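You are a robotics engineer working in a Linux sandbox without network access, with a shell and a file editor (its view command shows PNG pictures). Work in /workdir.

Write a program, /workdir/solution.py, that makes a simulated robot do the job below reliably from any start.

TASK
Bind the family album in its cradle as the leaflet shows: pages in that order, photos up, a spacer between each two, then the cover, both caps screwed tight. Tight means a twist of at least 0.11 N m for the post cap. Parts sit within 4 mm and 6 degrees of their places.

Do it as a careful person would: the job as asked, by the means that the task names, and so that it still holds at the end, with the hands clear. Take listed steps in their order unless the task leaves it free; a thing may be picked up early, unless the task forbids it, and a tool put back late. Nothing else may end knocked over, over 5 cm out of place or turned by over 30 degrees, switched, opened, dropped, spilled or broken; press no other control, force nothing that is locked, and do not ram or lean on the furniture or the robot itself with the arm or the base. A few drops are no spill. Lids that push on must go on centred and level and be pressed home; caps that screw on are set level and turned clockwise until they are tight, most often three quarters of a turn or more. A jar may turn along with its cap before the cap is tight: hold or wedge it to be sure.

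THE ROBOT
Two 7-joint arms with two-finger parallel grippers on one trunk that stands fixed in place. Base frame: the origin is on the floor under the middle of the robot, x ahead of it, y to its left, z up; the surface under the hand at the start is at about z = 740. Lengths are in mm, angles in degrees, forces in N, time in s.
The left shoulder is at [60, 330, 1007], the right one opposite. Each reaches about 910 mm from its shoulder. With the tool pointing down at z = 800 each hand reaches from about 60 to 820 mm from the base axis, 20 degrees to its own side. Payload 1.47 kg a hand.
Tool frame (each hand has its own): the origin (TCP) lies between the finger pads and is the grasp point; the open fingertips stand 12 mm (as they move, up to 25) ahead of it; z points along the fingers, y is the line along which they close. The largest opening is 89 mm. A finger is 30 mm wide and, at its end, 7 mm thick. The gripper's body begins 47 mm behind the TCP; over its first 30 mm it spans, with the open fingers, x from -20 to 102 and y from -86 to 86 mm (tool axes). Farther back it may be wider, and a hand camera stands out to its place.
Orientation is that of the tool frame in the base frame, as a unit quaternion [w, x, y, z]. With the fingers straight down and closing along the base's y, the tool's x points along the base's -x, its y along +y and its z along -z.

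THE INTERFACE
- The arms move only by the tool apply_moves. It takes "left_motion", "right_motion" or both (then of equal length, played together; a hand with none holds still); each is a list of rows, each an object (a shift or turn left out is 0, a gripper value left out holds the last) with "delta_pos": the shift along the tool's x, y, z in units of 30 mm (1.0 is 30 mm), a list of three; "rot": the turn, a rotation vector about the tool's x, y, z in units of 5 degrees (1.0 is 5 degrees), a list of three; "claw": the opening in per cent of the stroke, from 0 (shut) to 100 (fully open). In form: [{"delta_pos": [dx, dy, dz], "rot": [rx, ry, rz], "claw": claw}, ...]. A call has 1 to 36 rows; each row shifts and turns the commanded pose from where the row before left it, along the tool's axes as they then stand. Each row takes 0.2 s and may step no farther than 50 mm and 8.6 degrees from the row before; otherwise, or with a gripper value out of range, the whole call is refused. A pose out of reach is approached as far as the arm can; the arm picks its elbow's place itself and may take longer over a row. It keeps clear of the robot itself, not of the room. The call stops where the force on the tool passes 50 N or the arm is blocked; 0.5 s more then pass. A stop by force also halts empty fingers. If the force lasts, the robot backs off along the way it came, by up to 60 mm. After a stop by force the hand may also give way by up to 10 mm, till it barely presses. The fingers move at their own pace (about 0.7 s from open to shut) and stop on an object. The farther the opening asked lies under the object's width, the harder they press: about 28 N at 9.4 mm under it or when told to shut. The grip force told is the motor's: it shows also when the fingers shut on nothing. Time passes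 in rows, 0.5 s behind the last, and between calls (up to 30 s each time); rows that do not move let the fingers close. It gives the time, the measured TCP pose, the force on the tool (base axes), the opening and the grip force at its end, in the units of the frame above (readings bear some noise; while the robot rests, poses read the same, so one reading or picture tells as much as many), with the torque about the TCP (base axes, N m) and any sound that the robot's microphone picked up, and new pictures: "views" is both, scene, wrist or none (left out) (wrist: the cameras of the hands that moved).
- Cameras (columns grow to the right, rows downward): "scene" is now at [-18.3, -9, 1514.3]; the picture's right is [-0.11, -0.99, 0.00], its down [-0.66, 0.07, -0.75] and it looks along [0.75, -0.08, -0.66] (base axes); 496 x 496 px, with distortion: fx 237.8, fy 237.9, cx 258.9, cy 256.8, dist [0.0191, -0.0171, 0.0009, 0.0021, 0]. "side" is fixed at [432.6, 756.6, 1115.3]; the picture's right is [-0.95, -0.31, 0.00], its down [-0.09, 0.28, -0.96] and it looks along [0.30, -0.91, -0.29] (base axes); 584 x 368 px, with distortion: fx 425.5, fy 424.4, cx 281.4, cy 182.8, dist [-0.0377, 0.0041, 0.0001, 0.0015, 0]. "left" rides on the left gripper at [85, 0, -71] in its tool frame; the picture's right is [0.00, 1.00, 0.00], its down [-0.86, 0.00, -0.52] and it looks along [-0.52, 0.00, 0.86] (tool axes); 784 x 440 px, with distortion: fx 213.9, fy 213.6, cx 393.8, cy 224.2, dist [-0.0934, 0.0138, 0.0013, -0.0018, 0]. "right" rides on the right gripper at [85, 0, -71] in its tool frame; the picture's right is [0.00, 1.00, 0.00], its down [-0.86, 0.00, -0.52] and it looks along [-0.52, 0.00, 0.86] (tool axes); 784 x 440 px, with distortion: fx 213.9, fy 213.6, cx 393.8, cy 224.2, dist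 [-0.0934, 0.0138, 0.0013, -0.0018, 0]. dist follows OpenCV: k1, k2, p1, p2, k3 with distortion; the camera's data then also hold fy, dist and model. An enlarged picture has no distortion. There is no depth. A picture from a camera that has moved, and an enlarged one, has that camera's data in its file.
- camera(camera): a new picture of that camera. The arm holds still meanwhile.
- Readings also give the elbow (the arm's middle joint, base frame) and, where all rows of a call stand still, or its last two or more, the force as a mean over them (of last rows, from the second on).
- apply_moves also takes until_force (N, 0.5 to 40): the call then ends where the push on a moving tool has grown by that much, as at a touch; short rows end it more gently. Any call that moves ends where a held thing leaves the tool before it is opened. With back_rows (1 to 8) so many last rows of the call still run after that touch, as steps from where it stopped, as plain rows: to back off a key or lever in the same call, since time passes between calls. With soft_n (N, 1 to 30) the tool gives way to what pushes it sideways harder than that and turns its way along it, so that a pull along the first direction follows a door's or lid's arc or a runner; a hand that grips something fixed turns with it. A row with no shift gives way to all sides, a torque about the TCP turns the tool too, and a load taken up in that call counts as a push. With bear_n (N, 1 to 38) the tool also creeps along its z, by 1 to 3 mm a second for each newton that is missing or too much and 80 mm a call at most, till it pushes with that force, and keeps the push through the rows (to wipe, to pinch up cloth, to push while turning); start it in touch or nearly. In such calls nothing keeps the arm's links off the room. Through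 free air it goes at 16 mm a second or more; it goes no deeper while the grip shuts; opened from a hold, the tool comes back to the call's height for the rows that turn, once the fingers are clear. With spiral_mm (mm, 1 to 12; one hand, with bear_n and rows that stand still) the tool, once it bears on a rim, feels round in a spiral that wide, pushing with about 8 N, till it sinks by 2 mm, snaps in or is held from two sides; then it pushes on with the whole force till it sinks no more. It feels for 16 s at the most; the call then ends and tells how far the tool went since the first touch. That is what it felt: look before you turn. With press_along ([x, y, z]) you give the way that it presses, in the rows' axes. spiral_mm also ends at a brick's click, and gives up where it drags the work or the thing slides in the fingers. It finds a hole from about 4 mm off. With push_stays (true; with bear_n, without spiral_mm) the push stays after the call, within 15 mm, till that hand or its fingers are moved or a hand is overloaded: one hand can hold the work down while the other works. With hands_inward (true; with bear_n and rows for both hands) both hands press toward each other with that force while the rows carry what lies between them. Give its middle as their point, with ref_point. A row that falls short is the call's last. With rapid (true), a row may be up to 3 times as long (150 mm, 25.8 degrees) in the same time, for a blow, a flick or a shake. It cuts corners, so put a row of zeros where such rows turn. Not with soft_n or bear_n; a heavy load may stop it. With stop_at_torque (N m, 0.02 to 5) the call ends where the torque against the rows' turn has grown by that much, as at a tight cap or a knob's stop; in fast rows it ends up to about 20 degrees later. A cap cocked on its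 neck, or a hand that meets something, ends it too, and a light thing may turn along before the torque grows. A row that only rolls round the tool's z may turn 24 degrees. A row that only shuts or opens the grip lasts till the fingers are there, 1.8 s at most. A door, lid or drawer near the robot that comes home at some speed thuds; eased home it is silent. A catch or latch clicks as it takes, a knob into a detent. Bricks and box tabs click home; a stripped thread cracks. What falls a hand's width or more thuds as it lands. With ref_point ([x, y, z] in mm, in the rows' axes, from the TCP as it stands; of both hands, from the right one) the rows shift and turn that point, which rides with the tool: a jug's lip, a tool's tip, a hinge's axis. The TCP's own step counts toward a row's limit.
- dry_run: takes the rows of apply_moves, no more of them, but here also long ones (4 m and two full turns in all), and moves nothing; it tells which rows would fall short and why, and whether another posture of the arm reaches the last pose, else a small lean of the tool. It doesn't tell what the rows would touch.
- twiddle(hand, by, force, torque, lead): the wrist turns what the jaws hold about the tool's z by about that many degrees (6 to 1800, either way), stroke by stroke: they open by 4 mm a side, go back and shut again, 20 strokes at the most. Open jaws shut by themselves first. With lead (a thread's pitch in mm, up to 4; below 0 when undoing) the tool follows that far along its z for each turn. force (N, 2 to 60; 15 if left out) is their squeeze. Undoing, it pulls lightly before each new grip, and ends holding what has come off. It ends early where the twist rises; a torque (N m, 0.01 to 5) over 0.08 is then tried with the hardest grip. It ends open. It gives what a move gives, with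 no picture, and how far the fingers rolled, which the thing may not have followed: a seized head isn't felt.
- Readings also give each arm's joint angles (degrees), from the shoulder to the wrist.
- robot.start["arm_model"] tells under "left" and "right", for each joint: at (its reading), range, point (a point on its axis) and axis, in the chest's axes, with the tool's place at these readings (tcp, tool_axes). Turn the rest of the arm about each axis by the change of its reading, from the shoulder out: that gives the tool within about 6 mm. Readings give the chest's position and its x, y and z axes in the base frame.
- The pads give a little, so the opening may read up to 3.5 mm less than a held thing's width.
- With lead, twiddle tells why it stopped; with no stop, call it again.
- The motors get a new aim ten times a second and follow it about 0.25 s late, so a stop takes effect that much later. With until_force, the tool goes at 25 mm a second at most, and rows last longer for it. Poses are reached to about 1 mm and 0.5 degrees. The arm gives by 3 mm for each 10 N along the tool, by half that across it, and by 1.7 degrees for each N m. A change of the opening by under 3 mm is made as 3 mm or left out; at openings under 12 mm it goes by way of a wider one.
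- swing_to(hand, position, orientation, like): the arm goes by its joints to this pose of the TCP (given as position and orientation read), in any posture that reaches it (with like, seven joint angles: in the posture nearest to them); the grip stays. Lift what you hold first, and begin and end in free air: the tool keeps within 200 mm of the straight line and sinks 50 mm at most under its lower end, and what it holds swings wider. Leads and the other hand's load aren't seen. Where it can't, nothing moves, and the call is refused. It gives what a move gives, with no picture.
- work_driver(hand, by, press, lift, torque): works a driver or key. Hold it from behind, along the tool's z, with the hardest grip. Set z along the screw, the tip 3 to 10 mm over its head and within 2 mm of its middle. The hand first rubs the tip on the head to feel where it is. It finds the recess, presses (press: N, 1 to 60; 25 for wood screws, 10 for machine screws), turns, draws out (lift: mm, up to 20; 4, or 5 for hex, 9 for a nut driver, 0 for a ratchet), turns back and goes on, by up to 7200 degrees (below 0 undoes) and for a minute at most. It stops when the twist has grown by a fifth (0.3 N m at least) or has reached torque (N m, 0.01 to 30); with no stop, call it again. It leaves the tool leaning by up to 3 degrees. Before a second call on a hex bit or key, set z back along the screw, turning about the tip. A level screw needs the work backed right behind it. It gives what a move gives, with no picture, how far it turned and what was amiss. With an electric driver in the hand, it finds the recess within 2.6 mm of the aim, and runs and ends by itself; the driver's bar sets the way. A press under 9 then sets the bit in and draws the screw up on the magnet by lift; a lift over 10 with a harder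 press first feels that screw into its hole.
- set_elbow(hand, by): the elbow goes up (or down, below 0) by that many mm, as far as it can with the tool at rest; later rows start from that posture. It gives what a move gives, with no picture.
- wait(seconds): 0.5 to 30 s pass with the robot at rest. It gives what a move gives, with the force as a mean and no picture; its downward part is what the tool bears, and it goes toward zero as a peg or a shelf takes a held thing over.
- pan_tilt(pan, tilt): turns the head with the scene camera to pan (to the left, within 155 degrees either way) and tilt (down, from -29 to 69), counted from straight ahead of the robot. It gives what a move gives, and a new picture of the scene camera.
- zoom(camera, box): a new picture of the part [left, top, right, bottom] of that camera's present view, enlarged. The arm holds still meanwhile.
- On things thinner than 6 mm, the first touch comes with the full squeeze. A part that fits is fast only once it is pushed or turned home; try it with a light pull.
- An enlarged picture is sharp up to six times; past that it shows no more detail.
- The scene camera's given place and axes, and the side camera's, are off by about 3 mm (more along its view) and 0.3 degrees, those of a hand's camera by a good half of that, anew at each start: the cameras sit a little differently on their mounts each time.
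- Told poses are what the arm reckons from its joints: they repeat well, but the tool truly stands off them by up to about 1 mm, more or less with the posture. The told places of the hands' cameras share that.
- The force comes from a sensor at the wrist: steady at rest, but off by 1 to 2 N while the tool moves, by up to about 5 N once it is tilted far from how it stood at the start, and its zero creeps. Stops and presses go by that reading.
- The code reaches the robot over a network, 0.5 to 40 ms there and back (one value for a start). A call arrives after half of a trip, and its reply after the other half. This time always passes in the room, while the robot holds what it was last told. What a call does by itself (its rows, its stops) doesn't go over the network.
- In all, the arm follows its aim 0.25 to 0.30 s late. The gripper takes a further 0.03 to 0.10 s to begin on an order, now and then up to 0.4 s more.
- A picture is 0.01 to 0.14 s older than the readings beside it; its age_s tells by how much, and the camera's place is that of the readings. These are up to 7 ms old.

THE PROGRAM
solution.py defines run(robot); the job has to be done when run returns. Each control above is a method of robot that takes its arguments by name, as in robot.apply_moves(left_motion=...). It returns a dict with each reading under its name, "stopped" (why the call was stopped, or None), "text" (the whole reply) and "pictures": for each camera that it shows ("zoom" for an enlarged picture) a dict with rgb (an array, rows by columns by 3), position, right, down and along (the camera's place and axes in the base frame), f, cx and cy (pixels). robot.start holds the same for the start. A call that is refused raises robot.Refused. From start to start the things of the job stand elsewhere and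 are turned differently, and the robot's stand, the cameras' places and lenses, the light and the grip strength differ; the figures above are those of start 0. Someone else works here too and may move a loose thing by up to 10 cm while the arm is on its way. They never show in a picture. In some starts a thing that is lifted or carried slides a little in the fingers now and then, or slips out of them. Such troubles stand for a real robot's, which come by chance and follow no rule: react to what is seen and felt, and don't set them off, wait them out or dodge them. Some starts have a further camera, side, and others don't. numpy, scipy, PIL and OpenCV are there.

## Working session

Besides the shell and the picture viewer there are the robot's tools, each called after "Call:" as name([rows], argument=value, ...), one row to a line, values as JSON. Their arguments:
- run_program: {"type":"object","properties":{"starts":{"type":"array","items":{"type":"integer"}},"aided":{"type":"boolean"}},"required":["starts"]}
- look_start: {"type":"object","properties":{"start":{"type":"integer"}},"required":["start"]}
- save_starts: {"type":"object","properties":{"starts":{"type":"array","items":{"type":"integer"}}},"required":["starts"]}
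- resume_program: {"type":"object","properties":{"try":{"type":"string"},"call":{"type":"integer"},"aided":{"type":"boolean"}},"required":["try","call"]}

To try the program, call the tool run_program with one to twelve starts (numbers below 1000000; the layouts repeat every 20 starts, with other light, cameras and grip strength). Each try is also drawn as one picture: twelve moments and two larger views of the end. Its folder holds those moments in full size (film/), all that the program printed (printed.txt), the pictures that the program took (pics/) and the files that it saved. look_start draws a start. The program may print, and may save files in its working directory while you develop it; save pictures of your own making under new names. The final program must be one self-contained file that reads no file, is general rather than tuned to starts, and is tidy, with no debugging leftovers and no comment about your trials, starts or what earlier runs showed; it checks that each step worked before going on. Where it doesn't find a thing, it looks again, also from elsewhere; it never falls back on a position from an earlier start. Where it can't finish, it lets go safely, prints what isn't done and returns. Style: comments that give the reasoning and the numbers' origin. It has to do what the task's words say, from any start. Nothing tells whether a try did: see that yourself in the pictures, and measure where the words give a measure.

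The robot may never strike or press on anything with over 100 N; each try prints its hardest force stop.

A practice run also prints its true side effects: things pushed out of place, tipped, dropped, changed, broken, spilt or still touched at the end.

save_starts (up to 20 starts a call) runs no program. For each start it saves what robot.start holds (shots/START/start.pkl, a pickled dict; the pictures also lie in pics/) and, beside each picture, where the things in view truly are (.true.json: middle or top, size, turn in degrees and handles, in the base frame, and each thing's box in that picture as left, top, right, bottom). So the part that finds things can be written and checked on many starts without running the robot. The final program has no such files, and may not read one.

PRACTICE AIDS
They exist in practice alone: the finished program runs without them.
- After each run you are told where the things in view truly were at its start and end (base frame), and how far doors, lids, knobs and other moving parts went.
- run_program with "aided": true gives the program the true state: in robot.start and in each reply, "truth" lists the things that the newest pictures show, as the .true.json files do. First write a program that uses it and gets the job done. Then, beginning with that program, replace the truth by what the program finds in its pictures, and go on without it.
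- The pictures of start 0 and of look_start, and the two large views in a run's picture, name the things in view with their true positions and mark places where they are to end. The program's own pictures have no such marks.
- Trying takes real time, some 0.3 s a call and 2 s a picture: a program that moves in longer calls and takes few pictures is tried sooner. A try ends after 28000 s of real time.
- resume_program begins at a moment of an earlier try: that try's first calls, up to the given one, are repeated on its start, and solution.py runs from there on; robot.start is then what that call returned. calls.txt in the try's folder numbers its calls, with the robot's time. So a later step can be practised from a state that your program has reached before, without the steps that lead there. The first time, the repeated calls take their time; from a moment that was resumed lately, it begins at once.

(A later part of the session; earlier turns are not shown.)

```bash
cd /workdir; cat src/f_job.py
```

```text
# ---------------------------------------------------------------- the job

class Job:
    """The steps of the job, and what is known about the things so far."""

    def __init__(self, robot):
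        self.cell = Cell(robot)
        self.left, self.right = self.cell.left, self.cell.right
        self.sheets = []          # those still to come
        self.bearer = None        # the hand that has the next one
        self.top = None           # the last one laid
        self.stack_top = BACK_TOP
        self.spine = None         # the posts' frame, as last seen
        self.tray = None
        self.vacant = None        # a place on its rails from which a spacer was taken
        self.rack = None          # its middle
        self.table_edge = None    # its x; felt only where a fallen sheet calls for it
        self.capped = []          # the posts that bear a tight cap
        self.riding = 0           # the album's side that stands too high: -1 near, 1 far
        self.again = 0            # how often the present step has gone wrong
        self.let_go = False       # whether its part has been left on the posts

    # ------------------------------------------------------------ trouble

    def attempt(self, name, step):
        """Do a step, afresh after each trouble; tells whether it is done."""
        self.let_go = False
        for self.again in range(8):
            try:
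                step()
                return True
            except (Trouble, ValueError, cv2.error) as why:
                print(f"{name}: {why}")
                DBG('TROUBLE', name, why)
            self.clear(keep_sheet=True)
        return False

    def clear(self, keep_sheet=False):
        """Put back what the hands hold, and take them out of the way.  A sheet that has
        got as far as the handover is kept as long as there is hope."""
        self.note_loss()
        for hand in sorted((self.right, self.left), key=lambda hand: hand.holds):
            if keep_sheet and hand.holds and (self.sheet_offered or self.sheet_passed):
                continue
            for action in (self.unload, self.park):
                try:
                    action(hand)
                except Trouble as why:
                    print(why)
                self.note_loss()

    def unload(self, hand):
        """Open the fingers just enough to come free, so they push nothing beside them."""
        if hand.holds:
            hand.put_back()
        hand.load = None
        if not self.parked(hand):
            hand.grip(hand.width + 8)
            hand.move(hand.aim.backed(70), speed=80)

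    def note_loss(self):
        """A sheet that has left its hand short of the posts is sought where that happened.
        Over its slot it may have fallen back; over the posts, onto them."""
        hand = self.bearer
        if hand is None or hand.holds:
            return
        sheet, self.bearer = self.sheets[0], None
        sheet.lost_at = hand.pose @ (90 * Z)
        if sheet.pose is not None and np.linalg.norm(sheet.lost_at - sheet.pose.p) > 150:
            sheet.pose = None
        self.let_go = hand is self.left and sheet.lost_at[2] < POST_TIP + 40

    @property
    def sheet_offered(self):
        return self.right.holds and (self.right.pose @ self.right.load).gap(HANDOVER)[0] < 15

    @property
    def sheet_passed(self):
        return self.bearer is self.left and self.left.holds

    def check_hold(self, hand, width):
        # The pads give, so the opening may read less than a thick thing's width.
        if not max(width / 2, width - 4) < hand.width < min(width + 4, 1.7 * width):
            raise Trouble(f"it is not in the {hand.name} hand")

    # ------------------------------------------------------------ finding

    def rest(self, hand):
        """Out to the side, an arm is in the way of neither the other nor the head.
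        A swing does not tip a load, so the left hand stays level with a sheet."""
        if hand is self.left and self.sheet_passed:
            return Pose([430, 560, TABLE + 380], turn(Z, 50) @ (HANDOVER @ SIDE_GRIP).R)
        return Pose([330, -480 * hand.side, TABLE + 360], downward(0))

    def parked(self, hand):
        return hand.aim.gap(self.rest(hand))[0] < 5

    def park(self, hand):
        if not self.parked(hand):
            hand.rise(TABLE + 320 + 60 * hand.holds)
            hand.swing(self.rest(hand))

    def overviews(self):
        """Pictures of the whole table, each from another place."""
        table = [[400, -520, TABLE], [400, 540, TABLE],
                 [1100, -400, TABLE + 270], [1100, 400, TABLE + 270]]
        self.park(self.right)
        self.park(self.left)
        for aside in (0, 200):
            self.cell.turn_head(np.array([650, aside, TABLE + 60]))
            yield self.cell.look("scene", table, aside)
        for hand in (self.right, self.left):
            if not hand.holds:
                hand.swing(Pose([400, -150 * hand.side, TABLE + 400], downward(0, 55)))
                yield self.cell.look(hand.name, table, 0)
                self.park(hand)

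    def seek(self, what, finder):
        """What the finder makes of the first overview in which it sees the thing."""
        for view in self.overviews():
            found = finder(view)
            if found is not None:
                self.park(self.right)
                self.park(self.left)
                return found
        raise Trouble(f"{what} cannot be seen")

    def see_leaflet(self, view):
        """It stands somewhere behind the work and leans back by 30 degrees."""
        guess = Pose([900, 0, TABLE + 131], turn(Y, 30) @ axes(-Y, -X))
        score, pose = scan(view, LEAFLET, guess, 320, 8, spread(36, 3), WHITE)[0]
        view = self.cell.look(view.camera, pose @ LEAFLET.rim, 30)
        pose, share = refine(view, LEAFLET, pose, (8, 8, 8, 2, 1, 3), 10)
        colours = read_leaflet(view, pose)
        DBG(score, share, np.array(colours).ravel())
        # Above this brightness a colour is clipped; another camera may show it better.
        clipped = max(colour[0] for colour in colours) > 5.35 + 0.1 * self.again
        return colours if score > 0.65 and share > 0.6 and not clipped else None

    def see_rack(self, view):
        """The clearest sheet gives the rack's line, along which the others stand.  They are
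        matched to the leaflet all at once: a cast of the light then cancels out."""
        def tint(image):
            return np.max([sheet.tint(image) for sheet in self.sheets], axis=0)

        outline = sheet_end(28, 4)
        anywhere = standing(580, -280)   # the search covers the right half of the work top
        _, first = scan(view, outline, anywhere, 280, 4, spread(40, 4), tint)[0]
        line = turn(Z, heading(first.R[:, 1]) - 90)
        ends = [first @ FREE_END + x * line[:, 0] for x in (-150, 150)]
        view = self.cell.look(view.camera, ends, 90)
        # A photo's edge may outscore a dark sheet, so some spare outlines take part.
        scores, poses = zip(*scan(view, outline, first, (200, 14), 2, spread(4, 2), tint, line,
                                  len(self.sheets) + 3, 24))
        gaps = colour_gaps([sheet.colour for sheet in self.sheets],
                           [sheet_colour(view, pose) for pose in poses])
        matches = linear_sum_assignment(gaps - scores)[1]
        DBG([(round(scores[i], 2), round(gaps[k, i], 2)) for k, i in enumerate(matches)])
        if min(scores[i] for i in matches) < 0.45:
            return None
        for sheet, i in zip(self.sheets, matches):
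            sheet.pose = poses[i]
        self.rack = np.mean([sheet.pose.p for sheet in self.sheets], axis=0)
        return True

    def see_tray(self, view):
        anywhere = Pose([620, 200, RAIL_TOP])
        score, tray = scan(view, TRAY, anywhere, 320, 5, spread(45, 3), pale_wood)[0]
        DBG(score, tray)
        return tray if score > 0.5 else None

    def see_album(self, view, guess, reach, turns, step, least):
        """The posts' frame, from the topmost sheet or else from the endpaper."""
        outline, tint, to_posts = ENDPAPER, WHITE, ENDPAPER_POSTS
        if self.top is not None:
            outline, tint, to_posts = SHEET, self.top.tint, SHEET_HOLES
        guess = guess.at_height(self.stack_top) @ to_posts.inverse()
        found = locate(view, outline, guess, reach, turns, step, (5, 5, 0, 0, 0, 4), tint,
                       least=least)
        return None if found is None else (found @ to_posts).at_height(POST_TIP)

    def find_album(self):
        anywhere = Pose([620, 90, 0])
        self.spine = self.seek("the album",
                               lambda view: self.see_album(view, anywhere, 300, 30, 4, 0.55))

    def view_album(self):
        """Look down on the album with the right hand, and seek it if it is gone."""
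        hand = self.right
        self.park(self.left)
        for _ in range(2):
            hand.rise(TABLE + 200)
            lookout = overhead(hand, self.spine @ [0, -55, -7], 210 + 10 * self.again)
            hand.move(lookout, width=STROKE)
            view = self.cell.look("right", self.spine @ SHEET_HOLES.inverse() @ SHEET_CORNERS, 45)
            spine = self.see_album(view, self.spine, 20, 4, 2, 0.3)
            if spine is not None:
                self.spine = spine
                return view
            self.find_album()
        raise Trouble("the album cannot be seen from above")

    def see_posts(self, camera, reach, posts=PAIR):
        view = self.cell.look(camera, self.spine @ posts, reach + 8)
        spine = find_posts(view, self.spine.at_height(POST_TIP), reach, self.stack_top, posts)
        if spine is None:
            raise Trouble("the posts are not where they were")
        self.spine = spine

    def calibrate(self, hand):
        """A hand's camera sits up to 4 mm off its told place.  Seen at three rolls of
        the wrist, the endpaper seems to circle by that error; its height gives the rest."""
        paper = self.spine.at_height(BACK_TOP) @ ENDPAPER_POSTS.inverse()

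        def pose(lean, roll=0):
            return Pose(paper.p, downward(hand.azimuth(paper.p), lean) @ turn(Z, roll)).backed(65)

        lean = hand.least_lean(pose)
        hand.move(pose(lean).at_height(TABLE + 280).shifted([-80, 0, 0]), width=STROKE)
        # Unknowns: the endpaper's place and the camera's error.  The height is known well.
        rows, seen = [[0, 0, 10, 0, 0, 0]], [[10 * BACK_TOP]]
        for roll in (0, 75, -75):
            hand.move(pose(lean, roll))
            view = self.cell.look(hand.name, paper @ ENDPAPER.rim, 20)
            found = locate(view, ENDPAPER, paper, 21, 2, 3, (5, 5, 5, 0, 0, 3), WHITE, least=0.4)
            if found is None:
                raise Trouble("the album has moved")
            rows.append(np.hstack([np.eye(3), -hand.pose.R]))
            seen.append(found.p)
        solution, misfit = np.linalg.lstsq(np.vstack(rows), np.concatenate(seen), rcond=None)[:2]
        DBG(solution, misfit)
        if misfit[0] > 4:
            raise Trouble("the album has moved")
        hand.mount_error += solution[3:]
        hand.move(pose(lean))
        self.park(hand)
        self.spine = upright(Pose(solution[:3], found.R), POST_TIP) @ ENDPAPER_POSTS

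    def get_ready(self):
        """Read the leaflet, find tray and album, and true up both hands' cameras."""
        colours = self.seek("the leaflet", self.see_leaflet)
        self.sheets = [Sheet(f"page {i + 1}", colour, PAGE) for i, colour in enumerate(colours[:4])]
        self.sheets.append(Sheet("the cover", colours[4], COVER))
        self.tray = self.seek("the tray", self.see_tray)
        self.find_album()
        self.calibrate(self.left)
        self.calibrate(self.right)

    def check_stack(self, hand, outline, thickness, tint):
        """A sheet or spacer has to lie flat on the stack: only with both posts through
        its holes can it lie that low.  If so, it counts to the stack."""
        guess = self.spine.at_height(self.stack_top + thickness)
        view = self.cell.look(hand.name, guess @ outline.rim, 32)
        found = locate(view, outline, guess, (10, 28), 3, 1, (2, 2, 4, 0, 2, 2), tint, least=0.35)
        if found is None or np.abs((found @ PAIR)[:, 2] - guess.p[2]).max() > 4:
            raise Trouble("it does not lie on the posts")
        self.stack_top += thickness
        self.spine = upright(found, POST_TIP)

    # ------------------------------------------------------------ sheets

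    def add_sheet(self):
        """Lay the next sheet; after trouble, go on from where it is by then."""
        sheet, hand = self.sheets[0], self.right
        if self.let_go:
            # If the second look fails too, it counts as fallen.
            self.let_go, sheet.pose, sheet.lost_at = False, None, self.spine @ [0, -70, 0]
            hand.move(overhead(hand, self.spine.p, 210 + 15 * self.again), width=STROKE)
        else:
            if self.sheet_passed:
                self.view_album()
                self.park(hand)
                self.left.swing(HANDOVER @ SHEET_HOLES @ self.left.load.inverse())
            else:
                if not self.sheet_offered:
                    self.draw_sheet(sheet)
                self.pass_sheet(sheet)
            self.lay_sheet(sheet)
        self.check_stack(hand, BOUND_END, sheet.thickness, sheet.tint)
        self.top = self.sheets.pop(0)
        self.park(hand)   # it hangs in the left hand's way out

    def reach_into_rack(self, sheet):
        """Set the right hand's fingers astride a sheet in its slot; gives the plan to draw it."""
        hand = self.right
        if sheet.pose is None:
            self.seek(sheet.name, self.see_rack)
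        grip = plan_draw(hand, sheet.pose)[0]
        # From 35 mm before the sheet the camera sees its face, and so its lean.
        _, across, normal = sheet.pose.R.T
        lookout = (sheet.pose @ grip).shifted(75 * Z + 35 * normal).turned(across, -15)
        self.park(self.left)
        self.park(hand)
        hand.swing(lookout.shifted([-50, 0, 50]))
        hand.move(lookout, width=18)
        view = self.cell.look("right", sheet.pose @ SHEET_CORNERS, 35)
        nearby = [other.colour for other in self.sheets if other.pose.gap(sheet.pose)[0] < 105]
        guess, sheet.pose = sheet.pose, None
        score, guess = scan(view, sheet_end(60, 5), guess, 20, 1.5, spread(4, 1), sheet.tint)[0]
        pose, share = refine(view, sheet_end(130, 12), guess, (1.5, 4, 6, 3, 4, 0), 3)
        gaps = colour_gaps(nearby, [sheet_colour(view, pose)])
        DBG(score, share, pose @ [90, 0, 0], np.degrees(np.arcsin(pose.R[2, 2])), gaps.ravel(), sheet.name)
        # Should the rack have been shifted, this would be a neighbour, whose colour fits
        # better by 0.06 or more; the cameras' own differences make up to 0.02.
        if score < 0.35 or share < 0.6 or gaps[0] > gaps.min() + 0.02 + 0.004 * self.again:
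            raise Trouble("it is not where it was seen")
        face = pose.shifted((RACK_TOP - (pose @ FREE_END)[2]) * Z)
        pose = face.backed(sheet.thickness / 2)
        grip, hold, free, out = plan_draw(hand, pose)
        # Keep to the middle between its neighbours, which lean by 2 mm over the fingers' depth.
        tops = np.array([(pose.inverse() @ other.pose @ FREE_END)[2] for other in self.sheets[1:]])
        middle = (tops[tops > 0].min(initial=40) + tops[tops < 0].max(initial=-40)) / 2
        astride = Pose((pose @ grip).p + np.clip(middle + 2, -4, 2) * pose.R[:, 2], hold.R)
        hand.move(astride.shifted(34 * pose.R[:, 0]), speed=100)
        if hand.move(astride, until_force=5):
            raise Trouble("the fingers met something beside it")
        sheet.pose = face
        return grip, hold, free, out

    def draw_sheet(self, sheet):
        """Take a sheet with the right hand and bring it to the handover."""
        hand = self.right
        if sheet.lost_at is None and self.again > 4:
            sheet.lost_at = self.rack   # not in a slot, it may lie near by
        astray = sheet.pose is None and sheet.lost_at is not None
        reach = self.reach_for_stray if astray else self.reach_into_rack
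        grip, hold, free, out = reach(sheet)
        hand.move(hold, speed=30, width=8)
        hand.grip(0)
        self.check_hold(hand, sheet.thickness)
        self.bearer, hand.load, hand.way_back = hand, grip.inverse(), [hold]
        hand.carry(free, speed=50)
        hand.carry(out, speed=100, spin=30)
        # Draw it in before turning it, which takes reach; but keep it well over the table.
        near = Pose([np.clip(self.spine.p[0] - 110, 440, 550), -230, out.p[2]], out.R)
        offer = HANDOVER @ grip
        hand.raise_elbow()
        path = [lifted(near.toward(offer, share), grip, CARRY_HEIGHT - 20 * share ** 2)
                for share in np.linspace(0, 0.9, 10)]
        hand.carry(*map(hand.within_reach, path))
        hand.carry(offer)
        self.check_hold(hand, sheet.thickness)

    def pass_sheet(self, sheet):
        """From the right hand to the left, whose camera first sees how it hangs."""
        left, right = self.left, self.right
        right.raise_elbow()
        guess = right.pose @ right.load
        for back, aside in ((75, 160), (100, 120), (50, 200)):
            left.swing((guess @ SIDE_GRIP).backed(back).shifted(aside * Y))
            view = self.cell.look("left", guess @ SHEET_CORNERS, 40)
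            pose = locate(view, SHEET, guess, 36, 20, 3, (5, 5, 1, 0, 0, 4),
                          sheet.tint, guess.R, 0.27)
            if pose is not None:
                break
        else:
            raise Trouble("it cannot be seen in the right hand")
        take = pose.backed(sheet.thickness / 2) @ SIDE_GRIP
        # The upper arm passes the upright here, where rows may spin the shoulder to its end.
        left.swing(take.backed(75))
        left.grip(30)
        left.move(take, speed=80)
        left.grip(0)
        self.check_hold(left, sheet.thickness)
        self.bearer, left.load, right.load = left, left.pose.inverse() @ pose @ SHEET_HOLES, None
        # Should all else fail, it can be left lying on top of the posts.
        left.way_back = [self.over_posts(sheet, z) for z in (POST_TIP, TABLE + 250)]
        right.grip(30)
        right.move(right.aim.backed(40), right.aim.backed(40).shifted([-40, -170, -30]))

    def over_posts(self, sheet, z, aside=0):
        """The left hand's pose with the sheet's underside this high at the holes."""
        place = self.spine.at_height(z + sheet.thickness) @ Pose([0, aside, 0], turn(X, -LAY_TILT))
        return place @ self.left.load.inverse()

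    def see_holes(self, sheet):
        """How the sheet lies in the left hand; the wider search is for one that has slid."""
        guess = self.left.pose @ self.left.load
        for reach, turns in ((8, 4), (45, 20)):
            view = self.cell.look("right", guess @ PAIR, reach + 22)
            found = locate(view, BOUND_END, guess, reach, turns, 1.5, (3, 3, 3, 0, 0, 3),
                           sheet.tint, guess.R, 0.3)
            if found is not None:
                found, share = refine(view, HOLES, found, (1, 1, 2, 0, 0, 1), 1)
                DBG(share, guess.inverse() @ found)
                if share > 0.7:
                    self.left.load = self.left.pose.inverse() @ found
                    return
        raise Trouble("its holes cannot be seen")

    def line_up(self, place, see):
        """Bring the holes of what the left hand holds over the posts, look and correct.
        Holes of 8 mm take the posts' 3.4 mm tips from 2.3 mm off."""
        hand = self.left
        for _ in range(4):
            hand.move(place(POST_TIP + 11), place(POST_TIP + 4.5), speed=60)
            see()
            off = np.abs(hand.pose @ hand.load @ PAIR - self.spine @ PAIR)[:, :2].max()
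            DBG(off)
            if off < 0.85:
                break
        if off > 1.5:
            raise Trouble("it does not stay over the posts")

    def thread(self, sheet, most_torque):
        """Lower the holes over the posts; if they catch, lift the sheet off again."""
        hand = self.left
        self.see_posts("right", 15)
        hand.move(self.over_posts(sheet, POST_TIP + 16), speed=80)
        self.see_holes(sheet)
        self.line_up(lambda z: self.over_posts(sheet, z), lambda: self.see_holes(sheet))
        free = hand.read("ft_torque")
        hand.move(self.over_posts(sheet, max(self.stack_top + 3.5, BACK_TOP + 9)), speed=15)
        DBG(hand.read("ft_torque") - free)
        caught = (hand.read("ft_torque") - free) @ self.spine.R[:, 0] > most_torque
        if caught:
            above, beside = (self.over_posts(sheet, POST_TIP + 25, aside) for aside in (0, -38))
            hand.move(above, beside, speed=40)
        return not caught

    def lay_sheet(self, sheet):
        """The sheet first waits 38 mm aside, where it leaves the posts in the camera's view."""
        left, right = self.left, self.right
        beside = self.over_posts(sheet, POST_TIP + 25, -38)
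        left.move(beside.at_height(TABLE + 270))
        left.move(beside)
        lookout = overhead(right, self.spine @ [0, -5, 0], 210)
        right.move(lookout.shifted(60 * Z), lookout, width=STROKE)
        # Caught on a post's tip, the sheet twists the hand with some 0.4 N m; holes that
        # merely rub on the posts give up to 0.3.
        if not any(self.thread(sheet, most_torque) for most_torque in (0.25, 0.3, 0.35)):
            raise Trouble("it does not go over the posts")
        bound = left.pose @ left.load
        self.bearer, left.load, self.let_go = None, None, True
        left.grip(sheet.thickness + 5)
        # Slide out under the free end: drawn back, the finger would let the sheet tip off a post.
        out = left.aim.shifted(-76 * bound.R[:, 1]).turned(bound.R[:, 0], 2, bound.p)
        left.move(out, speed=100)
        left.move(out.backed(70), out.backed(70).shifted([0, 60, 120]))

    def nudge(self, hand, start, end, facing):
        """Push the album with the sides of the open fingers, 16 mm from their middle."""
        def beside(point, lean):
            return pinch(point - 16 * unit(end - start), facing, lean)

        lean = hand.least_lean(lambda lean: beside(start, lean))
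        hand.move(beside(start, lean).shifted(45 * Z), width=70)
        if hand.move(beside(start, lean), until_force=4):
            raise Trouble("the fingers met something beside the album")
        hand.move(beside(end, lean), speed=10, until_force=3)
        hand.move(beside(start, lean), beside(start, lean).shifted(45 * Z), speed=80)

    def square_up(self):
        """The finger drags the loose album a little with each sheet: push it home again."""
        for pushes in range(4):
            view = self.view_album()
            guess = self.spine.at_height(FENCE_TOP) @ Pose([0, 15, 0])
            home = locate(view, FENCE, guess, (6, 22), 3, 2, (3, 3, 0, 0, 0, 3), pale_wood,
                          least=0.35)
            if home is None:
                raise Trouble("the cradle cannot be seen")
            creep = (home.inverse() @ self.spine.p)[1]
            DBG(home.inverse() @ self.spine)
            if creep > -1.5 - 0.3 * pushes:   # well within the 4 mm that the task allows
                return
            # The sheets' free ends lie 168 mm from the posts.
            start, end = home @ [[0, y - 168, -1] for y in (creep - 8, 1.5)]
            self.nudge(self.right, start, end, heading(home.R[:, 1]))
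        raise Trouble("the album does not go home in its cradle")

    def push_off_fence(self, side):
        """One side of the album rides on the cradle's fence: push it in, just over the fence."""
        self.view_album()
        self.park(self.right)
        path = self.spine.at_height(FENCE_TOP + 2) @ [[side * (65 + x), -40, 0] for x in (14, -7)]
        self.left.move(overhead(self.left, self.spine.p, 260))
        self.nudge(self.left, *path, heading(self.spine.R[:, 0]))
```

```bash
cd /workdir; for s in 521 525 531 534; do echo == $s; grep -n "#" runs/101_start$s/log.txt | grep -E "see_stray|TROUBLE|slide|feel_edge|DROP|drop|right_way" | cut -c1-200 | head -50; done; cat src/drop.py src/x18.py
```

```text
== 521
308:   #57 attempt: TROUBLE the cover the right hand did not get to [ 490.  -59. 1131.]: DROPPED 4 at 1.54
323:   #62 see_stray: 5 0.23 p[819.79 -37.92 777.88] r[ 113.3 -130.2  -14. ] tilt 11.53
332:   #66 see_stray: 4 0.20 p[813.29 -36.93 784.84] r[ 100.5 -111.2  -31.5] tilt 35.70
333:   #66 right_way_round: 0.65 0.20 0.70 0.80
334:   #66 see_stray: p[813.29 -36.93 784.84] r[25.5 29.6 81.2] [ 0.08  0.99 -0.07] [0.58 0.01 0.81]
339:   #66 feel_edge: 324.30 233.65
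343:   #66 attempt: TROUBLE the cover the right hand did not get to [813. -37. 839.]: 186 mm and 0 degrees short
358:   #71 see_stray: 5 0.22 p[778.88 -39.54 801.28] r[ -7.5   9.1 -79.6] tilt 10.86
367:   #75 see_stray: 4 0.22 p[794.81 -35.05 801.25] r[-110.7 -101.9   39.2] tilt 37.94
368:   #75 right_way_round: 0.65 0.21 0.64 0.77
369:   #75 see_stray: p[794.81 -35.05 801.25] r[-32.2  27.7 -90.9] [-0.06 -1.    0.07] [0.61 0.02 0.79]
372:   #75 attempt: TROUBLE the cover the right hand did not get to [795. -35. 855.]: 166 mm and 0 degrees short
387:   #80 see_stray: 5 0.22 p[757.72 -43.71 810.23] r[ 133.8 -111.6   -7.5] tilt 7.47
396:   #84 see_stray: 4 0.22 p[795.89 -36.22 801.98] r[-30.9  28.8 -84.1] tilt 38.32
397:   #84 right_way_round: 0.23 0.65 0.85 0.80
398:   #84 see_stray: p[795.89 -36.22 801.98] r[-30.9  28.8 -84.1] [ 0.04 -1.    0.01] [0.62 0.03 0.78]
401:   #84 attempt: TROUBLE the cover the right hand did not get to [796. -36. 856.]: 168 mm and 0 degrees short
412:   #87 see_stray: 3 0.19 p[685.79 -86.35 886.85] r[  14.7 -158.2   -5. ] tilt 21.29
423:   #92 see_stray: 5 0.20 p[818.62 -37.38 771.36] r[18.4 19.9 82.8] tilt 24.79
424:   #92 right_way_round: 0.27 0.65 0.67 0.65
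425:   #92 see_stray: p[818.62 -37.38 771.36] r[18.4 19.9 82.8] [ 0.09  0.99 -0.04] [ 0.42 -0.    0.91]
428:   #92 attempt: TROUBLE the cover the right hand did not get to [819. -37. 825.]: 189 mm and 0 degrees short
439:   #95 see_stray: 3 0.20 p[724.68 -95.51 851.05] r[   1.5 -159.2    3.4] tilt 20.94
450:   #100 see_stray: 5 0.18 p[800.34 -36.59 793.68] r[-108.2 -107.4   31.9] tilt 33.73
451:   #100 right_way_round: 0.65 0.30 0.62 0.87
452:   #100 see_stray: p[800.34 -36.59 793.68] r[-25.8  27.  -87.6] [-0.01 -1.   -0.01] [ 0.56 -0.01  0.83]
455:   #100 attempt: TROUBLE the cover the right hand did not get to [800. -37. 848.]: 163 mm and 0 degrees short
470:   #105 see_stray: 5 0.18 p[772.91 -43.14 809.46] r[-43.8  54.4 -74.7] tilt 64.26
479:   #109 see_stray: 4 0.22 p[793.89 -35.31 800.65] r[27.6 29.5 86.4] tilt 36.56
480:   #109 right_way_round: 0.23 0.65 0.72 0.89
481:   #109 see_stray: p[793.89 -35.31 800.65] r[-29.6  27.7 -86.9] [ 0.   -1.    0.02] [0.6  0.02 0.8 ]
484:   #109 attempt: TROUBLE the cover the right hand did not get to [794. -35. 855.]: 163 mm and 0 degrees short
499:   #114 see_stray: 5 0.17 p[773.26 -43.25 810.69] r[-45.3  55.5 -73.9] tilt 65.97
508:   #118 see_stray: 4 0.22 p[802.13 -35.91 787.65] r[ 107.  -106.2  -39.3] tilt 37.76
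509:   #118 right_way_round: 0.65 0.21 0.63 0.84
510:   #118 see_stray: p[802.13 -35.91 787.65] r[31.9 27.1 86.9] [0.01 1.   0.05] [ 0.61 -0.05  0.79]
513:   #118 attempt: TROUBLE the cover the right hand did not get to [802. -36. 842.]: 171 mm and 0 degrees short
== 525
262:   #50 attempt: TROUBLE page 4 the right hand did not get to [ 495.  -59. 1131.]: DROPPED 3 at 1.32
279:   #56 see_stray: 6 0.26 p[563.87 135.85 762.18] r[  7.1 167.6  -5.8] tilt 12.78
290:   #61 see_stray: 5 0.26 p[561.09 139.23 770.21] r[  4.7 164.3   2.6] tilt 15.72
291:   #61 right_way_round: 0.65 0.54 0.67 0.62
292:   #61 see_stray: p[561.09 139.23 770.21] r[-24.   -2.8 175.1] [-0.96  0.06 -0.27] [-0.27 -0.02  0.96]
297:   #61 feel_edge: 374.10 235.26
303:   #61 slide: p[402.1 137.8 769.5] r[127.1 126.8   0.4] [ 0.9  1.  11.5]
320:   #66 see_stray: 5 0.28 p[475.42 156.84 754.02] r[-132.9 -120.5   -0.4] tilt 0.69
321:   #66 right_way_round: 0.65 1.00 0.54 0.33
322:   #66 see_stray: p[475.42 156.84 754.02] r[-132.9 -120.5   -0.4] [0.1  1.   0.01] [-0.    0.01 -1.  ]
327:   #66 slide: p[403.  224.7 771.6] r[126.8 126.5   0.7] [ 2.3 -2.2  8.7]
342:   #71 see_stray: 5 0.23 p[616.77 -37.39 746.65] r[  -1.2 -177.4   -0.9] tilt 2.65
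353:   #76 see_stray: 5 0.19 p[617.46 -34.65 762.98] r[11.8 -1.1 -0.3] tilt 11.90
354:   #76 right_way_round: 0.44 0.65 0.54 0.57
355:   #76 see_stray: p[617.46 -34.65 762.98] r[ -1.8 -18.6 178.8] [-1.    0.01 -0.02] [-0.02 -0.21  0.98]
359:   #76 attempt: TROUBLE page 4 the right hand did not get to [618. -35. 817.]: 10 mm and 0 degrees short
375:   #81 see_stray: 5 0.20 p[597.1  -43.1  786.24] r[ -2.2  -1.6 179.8] tilt 1.70
386:   #86 see_stray: 5 0.19 p[616.8  -36.64 765.24] r[-166.1   -0.9    0.7] tilt 13.94
387:   #86 right_way_round: 0.65 0.34 0.48 0.61
388:   #86 see_stray: p[616.8  -36.64 765.24] r[  -0.7   21.8 -178. ] [-1.   -0.01  0.01] [ 0.01 -0.24  0.97]
392:   #86 attempt: TROUBLE page 4 the right hand did not get to [617. -37. 819.]: 7 mm and 1 degrees short
406:   #90 see_stray: 4 0.20 p[603.78 -34.62 775.21] r[ -6.3   1.3 178.5] tilt 4.14
417:   #95 see_stray: 5 0.21 p[600.31 -42.13 787.34] r[  -3.6    0.2 -179.3] tilt 2.29
418:   #95 right_way_round: 0.24 0.65 0.61 0.56
419:   #95 see_stray: p[600.31 -42.13 787.34] r[  -3.6    0.2 -179.3] [-1.   -0.01  0.04] [ 0.04 -0.    1.  ]
424:   #95 slide: p[402.6 -42.  764.3] r[127.  127.    0.7] [ 5.1 -1.9  8.6]
437:   #99 see_stray: 4 0.21 p[601.2  -34.88 777.74] r[  2.6 176.3  -3. ] tilt 4.18
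448:   #104 see_stray: 5 0.23 p[599.39 -42.59 790.06] r[-1.1  2.3 -0. ] tilt 2.58
449:   #104 right_way_round: 0.28 0.65 0.55 0.55
450:   #104 see_stray: p[599.39 -42.59 790.06] r[-1.1  2.3 -0. ] [ 1.   -0.   -0.04] [0.04 0.02 1.  ]
455:   #104 slide: p[403.7  28.6 764.4] r[127.2 126.9   0.7] [ 5.2 -2.6  8.9]
468:   #108 see_stray: 4 0.22 p[617.9  -31.9  759.42] r[-175.4   -4.   -11.3] tilt 8.45
477:   #112 see_stray: 4 0.22 p[601.37 -42.66 798.24] r[ 14.2   1.2 179.2] tilt 9.08
478:   #112 right_way_round: 0.16 0.65 0.58 0.56
479:   #112 see_stray: p[601.37 -42.66 798.24] r[ 14.2   1.2 179.2] [-0.99  0.01  0.16] [0.16 0.01 0.99]
484:   #112 slide: p[403.1 -91.1 764.7] r[127.1 127.1   0.9] [5.4 0.2 8.5]
497:   #116 see_stray: 4 0.20 p[618.79 -40.47 757.45] r[-0.8 -7.8 -0.6] tilt 7.81
506:   #120 see_stray: 4 0.23 p[600.81 -42.86 799.89] r[178.6  -0.2 -14.8] tilt 9.49
507:   #120 right_way_round: 0.65 0.16 0.60 0.52
508:   #120 see_stray: p[600.81 -42.86 799.89] r[-0.8  9.5 -0.1] [ 0.99 -0.   -0.16] [0.16 0.01 0.99]
513:   #120 slide: p[403.6 -41.8 764.6] r[127.1 126.8   1.1] [ 4.9 -0.9  8.7]
526:   #124 see_stray: 4 0.21 p[619.11 -40.58 757.18] r[-12.    2.7 177.9] tilt 7.91
535:   #128 see_stray: 4 0.24 p[ 618.46 -123.38  752.11] r[-2.  -3.6 -1. ] tilt 4.08
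536:   #128 right_way_round: 0.07 0.65 0.44 0.53
537:   #128 see_stray: p[ 618.46 -123.38  752.11] r[ -5.5   3.1 178.8] [-1.    0.02 -0.06] [-0.06  0.04  1.  ]
541:   #128 attempt: TROUBLE page 4 the right hand did not get to [ 618. -123.  806.]: stopped in row 2 (right hand): the force on the tool passed its limit at 56 N (the readings are from after the st
556:   #133 see_stray: 5 0.24 p[ 617.62 -123.71  756.08] r[ -9.7   1.6 179.2] tilt 6.25
567:   #138 see_stray: 5 0.20 p[ 626.09 -379.55  742.61] r[  1.9   1.4 -88.6] tilt 2.10
568:   #138 right_way_round: 0.63 0.65 0.53 0.72
569:   #138 see_stray: p[ 626.09 -379.55  742.61] r[ 1.4 -1.9 91.3] [-0.02  1.    0.04] [-0.01 -0.04  1.  ]
== 531
255:   #51 attempt: TROUBLE spacer 3 it does not stay over the posts
321:   #61 attempt: TROUBLE page 4 the right hand did not get to [ 490.  -59. 1131.]: DROPPED 3 at 1.79
336:   #66 see_stray: 5 0.45 p[637.35  20.48 793.13] r[  48.5 -140.6  -68.1] tilt 51.73
347:   #71 see_stray: 5 0.49 p[638.32  21.73 799.59] r[46.1 15.9 34.3] tilt 47.99
348:   #71 right_way_round: 1.00 0.65 0.47 0.62
349:   #71 see_stray: p[638.32  21.73 799.59] r[  47.5 -144.2  -63.9] [-0.8  -0.6   0.01] [-0.45  0.59 -0.67]
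354:   #71 feel_edge: 324.90 235.19
360:   #71 slide: p[349.   21.2 771.8] r[127.5 127.1   0.2] [-0.4 -0.1 -0.3]
372:   #74 see_stray: 3 0.46 p[433.71  38.12 777.61] r[ 16.3 -19.4 -97.6] tilt 22.35
373:   #74 right_way_round: 1.00 0.65 0.38 0.98
374:   #74 see_stray: p[433.71  38.12 777.61] r[122.9 104.9  20.5] [ 0.16  0.99 -0.  ] [ 0.38 -0.06 -0.92]
379:   #74 slide: p[352.  105.3 766.3] r[127.  126.9   0.2] [ 2.3 -1.8  8.5]
392:   #78 see_stray: 4 0.59 p[373.1   75.05 747.45] r[-0.1  1.1 85.8] tilt 1.01
393:   #78 right_way_round: 1.00 0.65 0.97 0.29
394:   #78 see_stray: p[373.1   75.05 747.45] r[131.8 122.4  -1.6] [ 0.07  1.   -0.01] [-0.01 -0.01 -1.  ]
399:   #78 slide: p[348.3  67.7 766.6] r[127. 127.   0.] [1.1 0.8 4. ]
411:   #82 see_stray: 4 0.59 p[351.34  66.92 747.16] r[ 121.7 -130.7   -0.1] tilt 1.37
412:   #82 right_way_round: 0.65 1.00 0.33 0.97
413:   #82 see_stray: p[351.34  66.92 747.16] r[-131.7 -122.6    2.1] [ 0.07  1.   -0.02] [-0.02 -0.02 -1.  ]
418:   #82 slide: p[437.8 116.6 767.1] r[ 68.9 165.8  -0.2] [ 0.7 -2.6  4.1]
428:   #85 see_stray: 3 0.56 p[347.38  73.23 746.53] r[176.2 -24.7  -2.2] tilt 2.48
429:   #85 right_way_round: 0.65 1.00 0.26 0.96
430:   #85 see_stray: p[347.38  73.23 746.53] r[ -24.7 -176.8    3.2] [-0.96  0.27  0.02] [-0.03 -0.03 -1.  ]
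435:   #85 slide: p[432.3  21.5 766.4] r[-116.3 -137.2   -0.2] [-1.9 -2.2  4.2]
447:   #89 see_stray: 4 0.57 p[347.72  72.49 746.98] r[-0.4  0.5  2.9] tilt 0.61
448:   #89 right_way_round: 1.00 0.65 0.27 0.95
449:   #89 see_stray: p[347.72  72.49 746.98] r[   4.6 -179.5    0.6] [-1.   -0.05  0.01] [-0.01 -0.01 -1.  ]
489:   #94 attempt: TROUBLE page 4 the left hand did not get to [525. 100. 826.]: stopped in row 2 (left hand): the force on the tool passed its limit at 67 N (the readings are from after the stop); t
515:   #98 attempt: TROUBLE page 4 the left hand did not get to [526. 100. 826.]: stopped in row 2 (left hand): the force on the tool passed its limit at 59 N (the readings are from after the stop); t
541:   #102 attempt: TROUBLE page 4 the left hand did not get to [526. 100. 826.]: stopped in row 2 (left hand): the force on the tool passed its limit at 60 N (the readings are from after the stop); 
567:   #106 attempt: TROUBLE page 4 the left hand did not get to [527. 100. 827.]: stopped in row 2 (left hand): the force on the tool passed its limit at 59 N (the readings are from after the stop); 
597:   #111 attempt: TROUBLE page 4 the left hand did not get to [526. 100. 826.]: stopped in row 2 (left hand): the force on the tool passed its limit at 61 N (the readings are from after the stop); 
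627:   #116 attempt: TROUBLE page 4 the left hand did not get to [526. 100. 826.]: stopped in row 2 (left hand): the force on the tool passed its limit at 62 N (the readings are from after the stop); 
665:   #123 attempt: TROUBLE page 4 the left hand did not get to [526.  99. 826.]: stopped in row 2 (left hand): the force on the tool passed its limit at 58 N (the readings are from after the stop); 
== 534
113:   #25 attempt: TROUBLE page 2 the right hand did not get to [ 639. -251. 1142.]: DROPPED 1 at 0.86
131:   #31 see_stray: 6 0.30 p[714.38 -64.42 770.89] r[-18.5  21.7 -98.4] tilt 25.09
142:   #36 see_stray: 5 0.33 p[714.26 -64.81 771.76] r[-18.3  22.5 -97.6] tilt 25.57
143:   #36 right_way_round: 0.51 0.65 0.41 0.81
144:   #36 see_stray: p[714.26 -64.81 771.76] r[21.5 17.5 79.1] [0.17 0.99 0.01] [ 0.42 -0.08  0.9 ]
149:   #36 feel_edge: 374.10 235.66
155:   #36 slide: p[398.2 -64.7 773.4] r[-127.2 -127.2   -0.2] [-0.3 -1.5 -0.6]
167:   #40 see_stray: 4 0.27 p[464.58 -53.65 766.31] r[-122.7  116.9  -15.2] tilt 14.25
168:   #40 right_way_round: 0.65 0.33 0.52 0.96
169:   #40 see_stray: p[464.58 -53.65 766.31] r[-11.5 -11.1  92.3] [-0.05  1.   -0.01] [-0.25 -0.    0.97]
174:   #40 slide: p[401.4  17.1 768.8] r[127.2 127.    0.5] [ 1.7 -3.9 10.3]
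187:   #44 see_stray: 4 0.33 p[410.02   6.43 745.83] r[ 0.4  1.5 93.8] tilt 1.36
188:   #44 right_way_round: 0.31 0.65 0.91 0.42
189:   #44 see_stray: p[410.02   6.43 745.83] r[ 0.4  1.5 93.8] [-0.07  1.   -0.01] [0.02 0.01 1.  ]
194:   #44 slide: p[491.9  63.2 766.1] r[ -71.  -165.2    0.2] [ 0.1 -2.1  3.4]
206:   #48 see_stray: 4 0.31 p[405.08  21.7  748.01] r[  2.    3.5 162.4] tilt 2.83
207:   #48 right_way_round: 0.43 0.65 0.88 0.57
208:   #48 see_stray: p[405.08  21.7  748.01] r[  2.    3.5 162.4] [-0.95  0.3   0.02] [0.03 0.04 1.  ]
213:   #48 slide: p[490.5 -28.8 766.1] r[115.  138.4   0.2] [-0.5 -2.   2.9]
225:   #52 see_stray: 4 0.31 p[410.16  27.43 745.78] r[178.9  -7.5  -0.9] tilt 1.11
226:   #52 right_way_round: 0.65 0.44 0.44 0.86
227:   #52 see_stray: p[410.16  27.43 745.78] r[  0.9   1.5 175.2] [-1.    0.08  0.01] [0.01 0.02 1.  ]
243:   #57 attempt: TROUBLE page 2 the album cannot be seen
252:   #61 see_stray: 4 0.31 p[410.58  27.37 745.35] r[  0.7   0.6 175.6] tilt 0.62
253:   #61 right_way_round: 0.46 0.65 0.87 0.42
254:   #61 see_stray: p[410.58  27.37 745.35] r[  0.7   0.6 175.6] [-1.    0.08  0.01] [0.01 0.01 1.  ]
270:   #66 attempt: TROUBLE page 2 the album cannot be seen
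279:   #70 see_stray: 4 0.33 p[410.66  27.4  744.64] r[-179.6    6.8    0.5] tilt 0.40
280:   #70 right_way_round: 0.65 0.44 0.43 0.88
281:   #70 see_stray: p[410.66  27.4  744.64] r[  0.5  -0.4 175.7] [-1.    0.08  0.01] [ 0.01 -0.    1.  ]
297:   #75 attempt: TROUBLE page 2 the album cannot be seen
308:   #80 see_stray: 5 0.30 p[410.26  27.16 745.52] r[  -7.  -179.7    0.2] tilt 0.16
309:   #80 right_way_round: 0.65 0.51 0.86 0.43
310:   #80 see_stray: p[410.26  27.16 745.52] r[  0.2   0.2 175.5] [-1.    0.08  0.  ] [0. 0. 1.]
326:   #85 attempt: TROUBLE page 2 the album cannot be seen
335:   #89 see_stray: 4 0.31 p[410.17  27.19 745.26] r[179.4  -7.2  -0.4] tilt 0.51
336:   #89 right_way_round: 0.65 0.47 0.44 0.89
337:   #89 see_stray: p[410.17  27.19 745.26] r[  0.4   0.7 175.4] [-1.    0.08  0.  ] [0.   0.01 1.  ]
353:   #94 attempt: TROUBLE page 2 the album cannot be seen
362:   #98 see_stray: 4 0.31 p[410.36  27.53 745.56] r[179.3  -7.   -1. ] tilt 0.86
363:   #98 right_way_round: 0.65 0.46 0.42 0.87
364:   #98 see_stray: p[410.36  27.53 745.56] r[  1.    0.9 175.5] [-1.    0.08  0.01] [0.01 0.01 1.  ]
380:   #103 attempt: TROUBLE page 2 the album cannot be seen
389:   #107 see_stray: 4 0.34 p[410.46  27.19 745.33] r[-179.5    6.5    0.4] tilt 0.43
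390:   #107 right_way_round: 0.65 0.42 0.42 0.87
391:   #107 see_stray: p[410.46  27.19 745.33] r[  0.4  -0.5 175.8] [-1.    0.07  0.  ] [ 0.   -0.01  1.  ]
407:   #112 attempt: TROUBLE page 2 the album cannot be seen

# practice harness: let sheets go in mid-carry
DROPS={}; _call3=Cell.call; _JOB=[None]
def _dropcall(self,control,**a):
    job=_JOB[0]
    f=_sys._getframe(2)
    if job and control=='apply_moves' and 'right_motion' in a and f.f_code.co_name=='carry':
        k=5-len(job.sheets); stage=1 if len(f.f_locals['poses'])==10 else 0 if f.f_locals['pace'].get('speed')==100 else -5
        if k in DROPS and int(DROPS[k])==stage:
            share=DROPS.pop(k)%1; rows=a['right_motion']; j=int(share*len(rows))
            rows=[dict(r) for r in rows[:j+3]]
            rows[j]['claw']=9; rows+=[{}]*(j+3-len(rows))
            r=_call3(self,control,right_motion=rows)
            r=_call3(self,control,right_motion=[{'claw':0}])
            r=dict(r); r['stopped']='DROPPED %d at %.2f'%(k,stage+share)
            return r
    return _call3(self,control,**a)
Cell.call=_dropcall
_init=Job.__init__
def _init2(self,robot):
    _init(self,robot); _JOB[0]=self
    self.rng=np.random.default_rng(int(abs(sum(robot.start['pictures']['scene']['position']))*1000)%100000)
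    plan_drops(self)
Job.__init__=_init2
def plan_drops(job): pass
def plan_drops(job):
    r=job.rng; k=int(r.integers(5)); DROPS[k]=float(r.uniform(0.55,1.85))
    print('plan',DROPS); job.last=k
    att=job.attempt
    def attempt(name,step):
        if job.top and 5-len(job.sheets)>k: print('LAID'); return False
        return att(name,step)
    job.attempt=attempt
    import builtins; seen=set()
    def once(*a):
        s=' '.join(map(str,a))
        if s not in seen and not s.startswith('Not done'): seen.add(s); builtins.print(s[:110])
    globals()['print']=once
```

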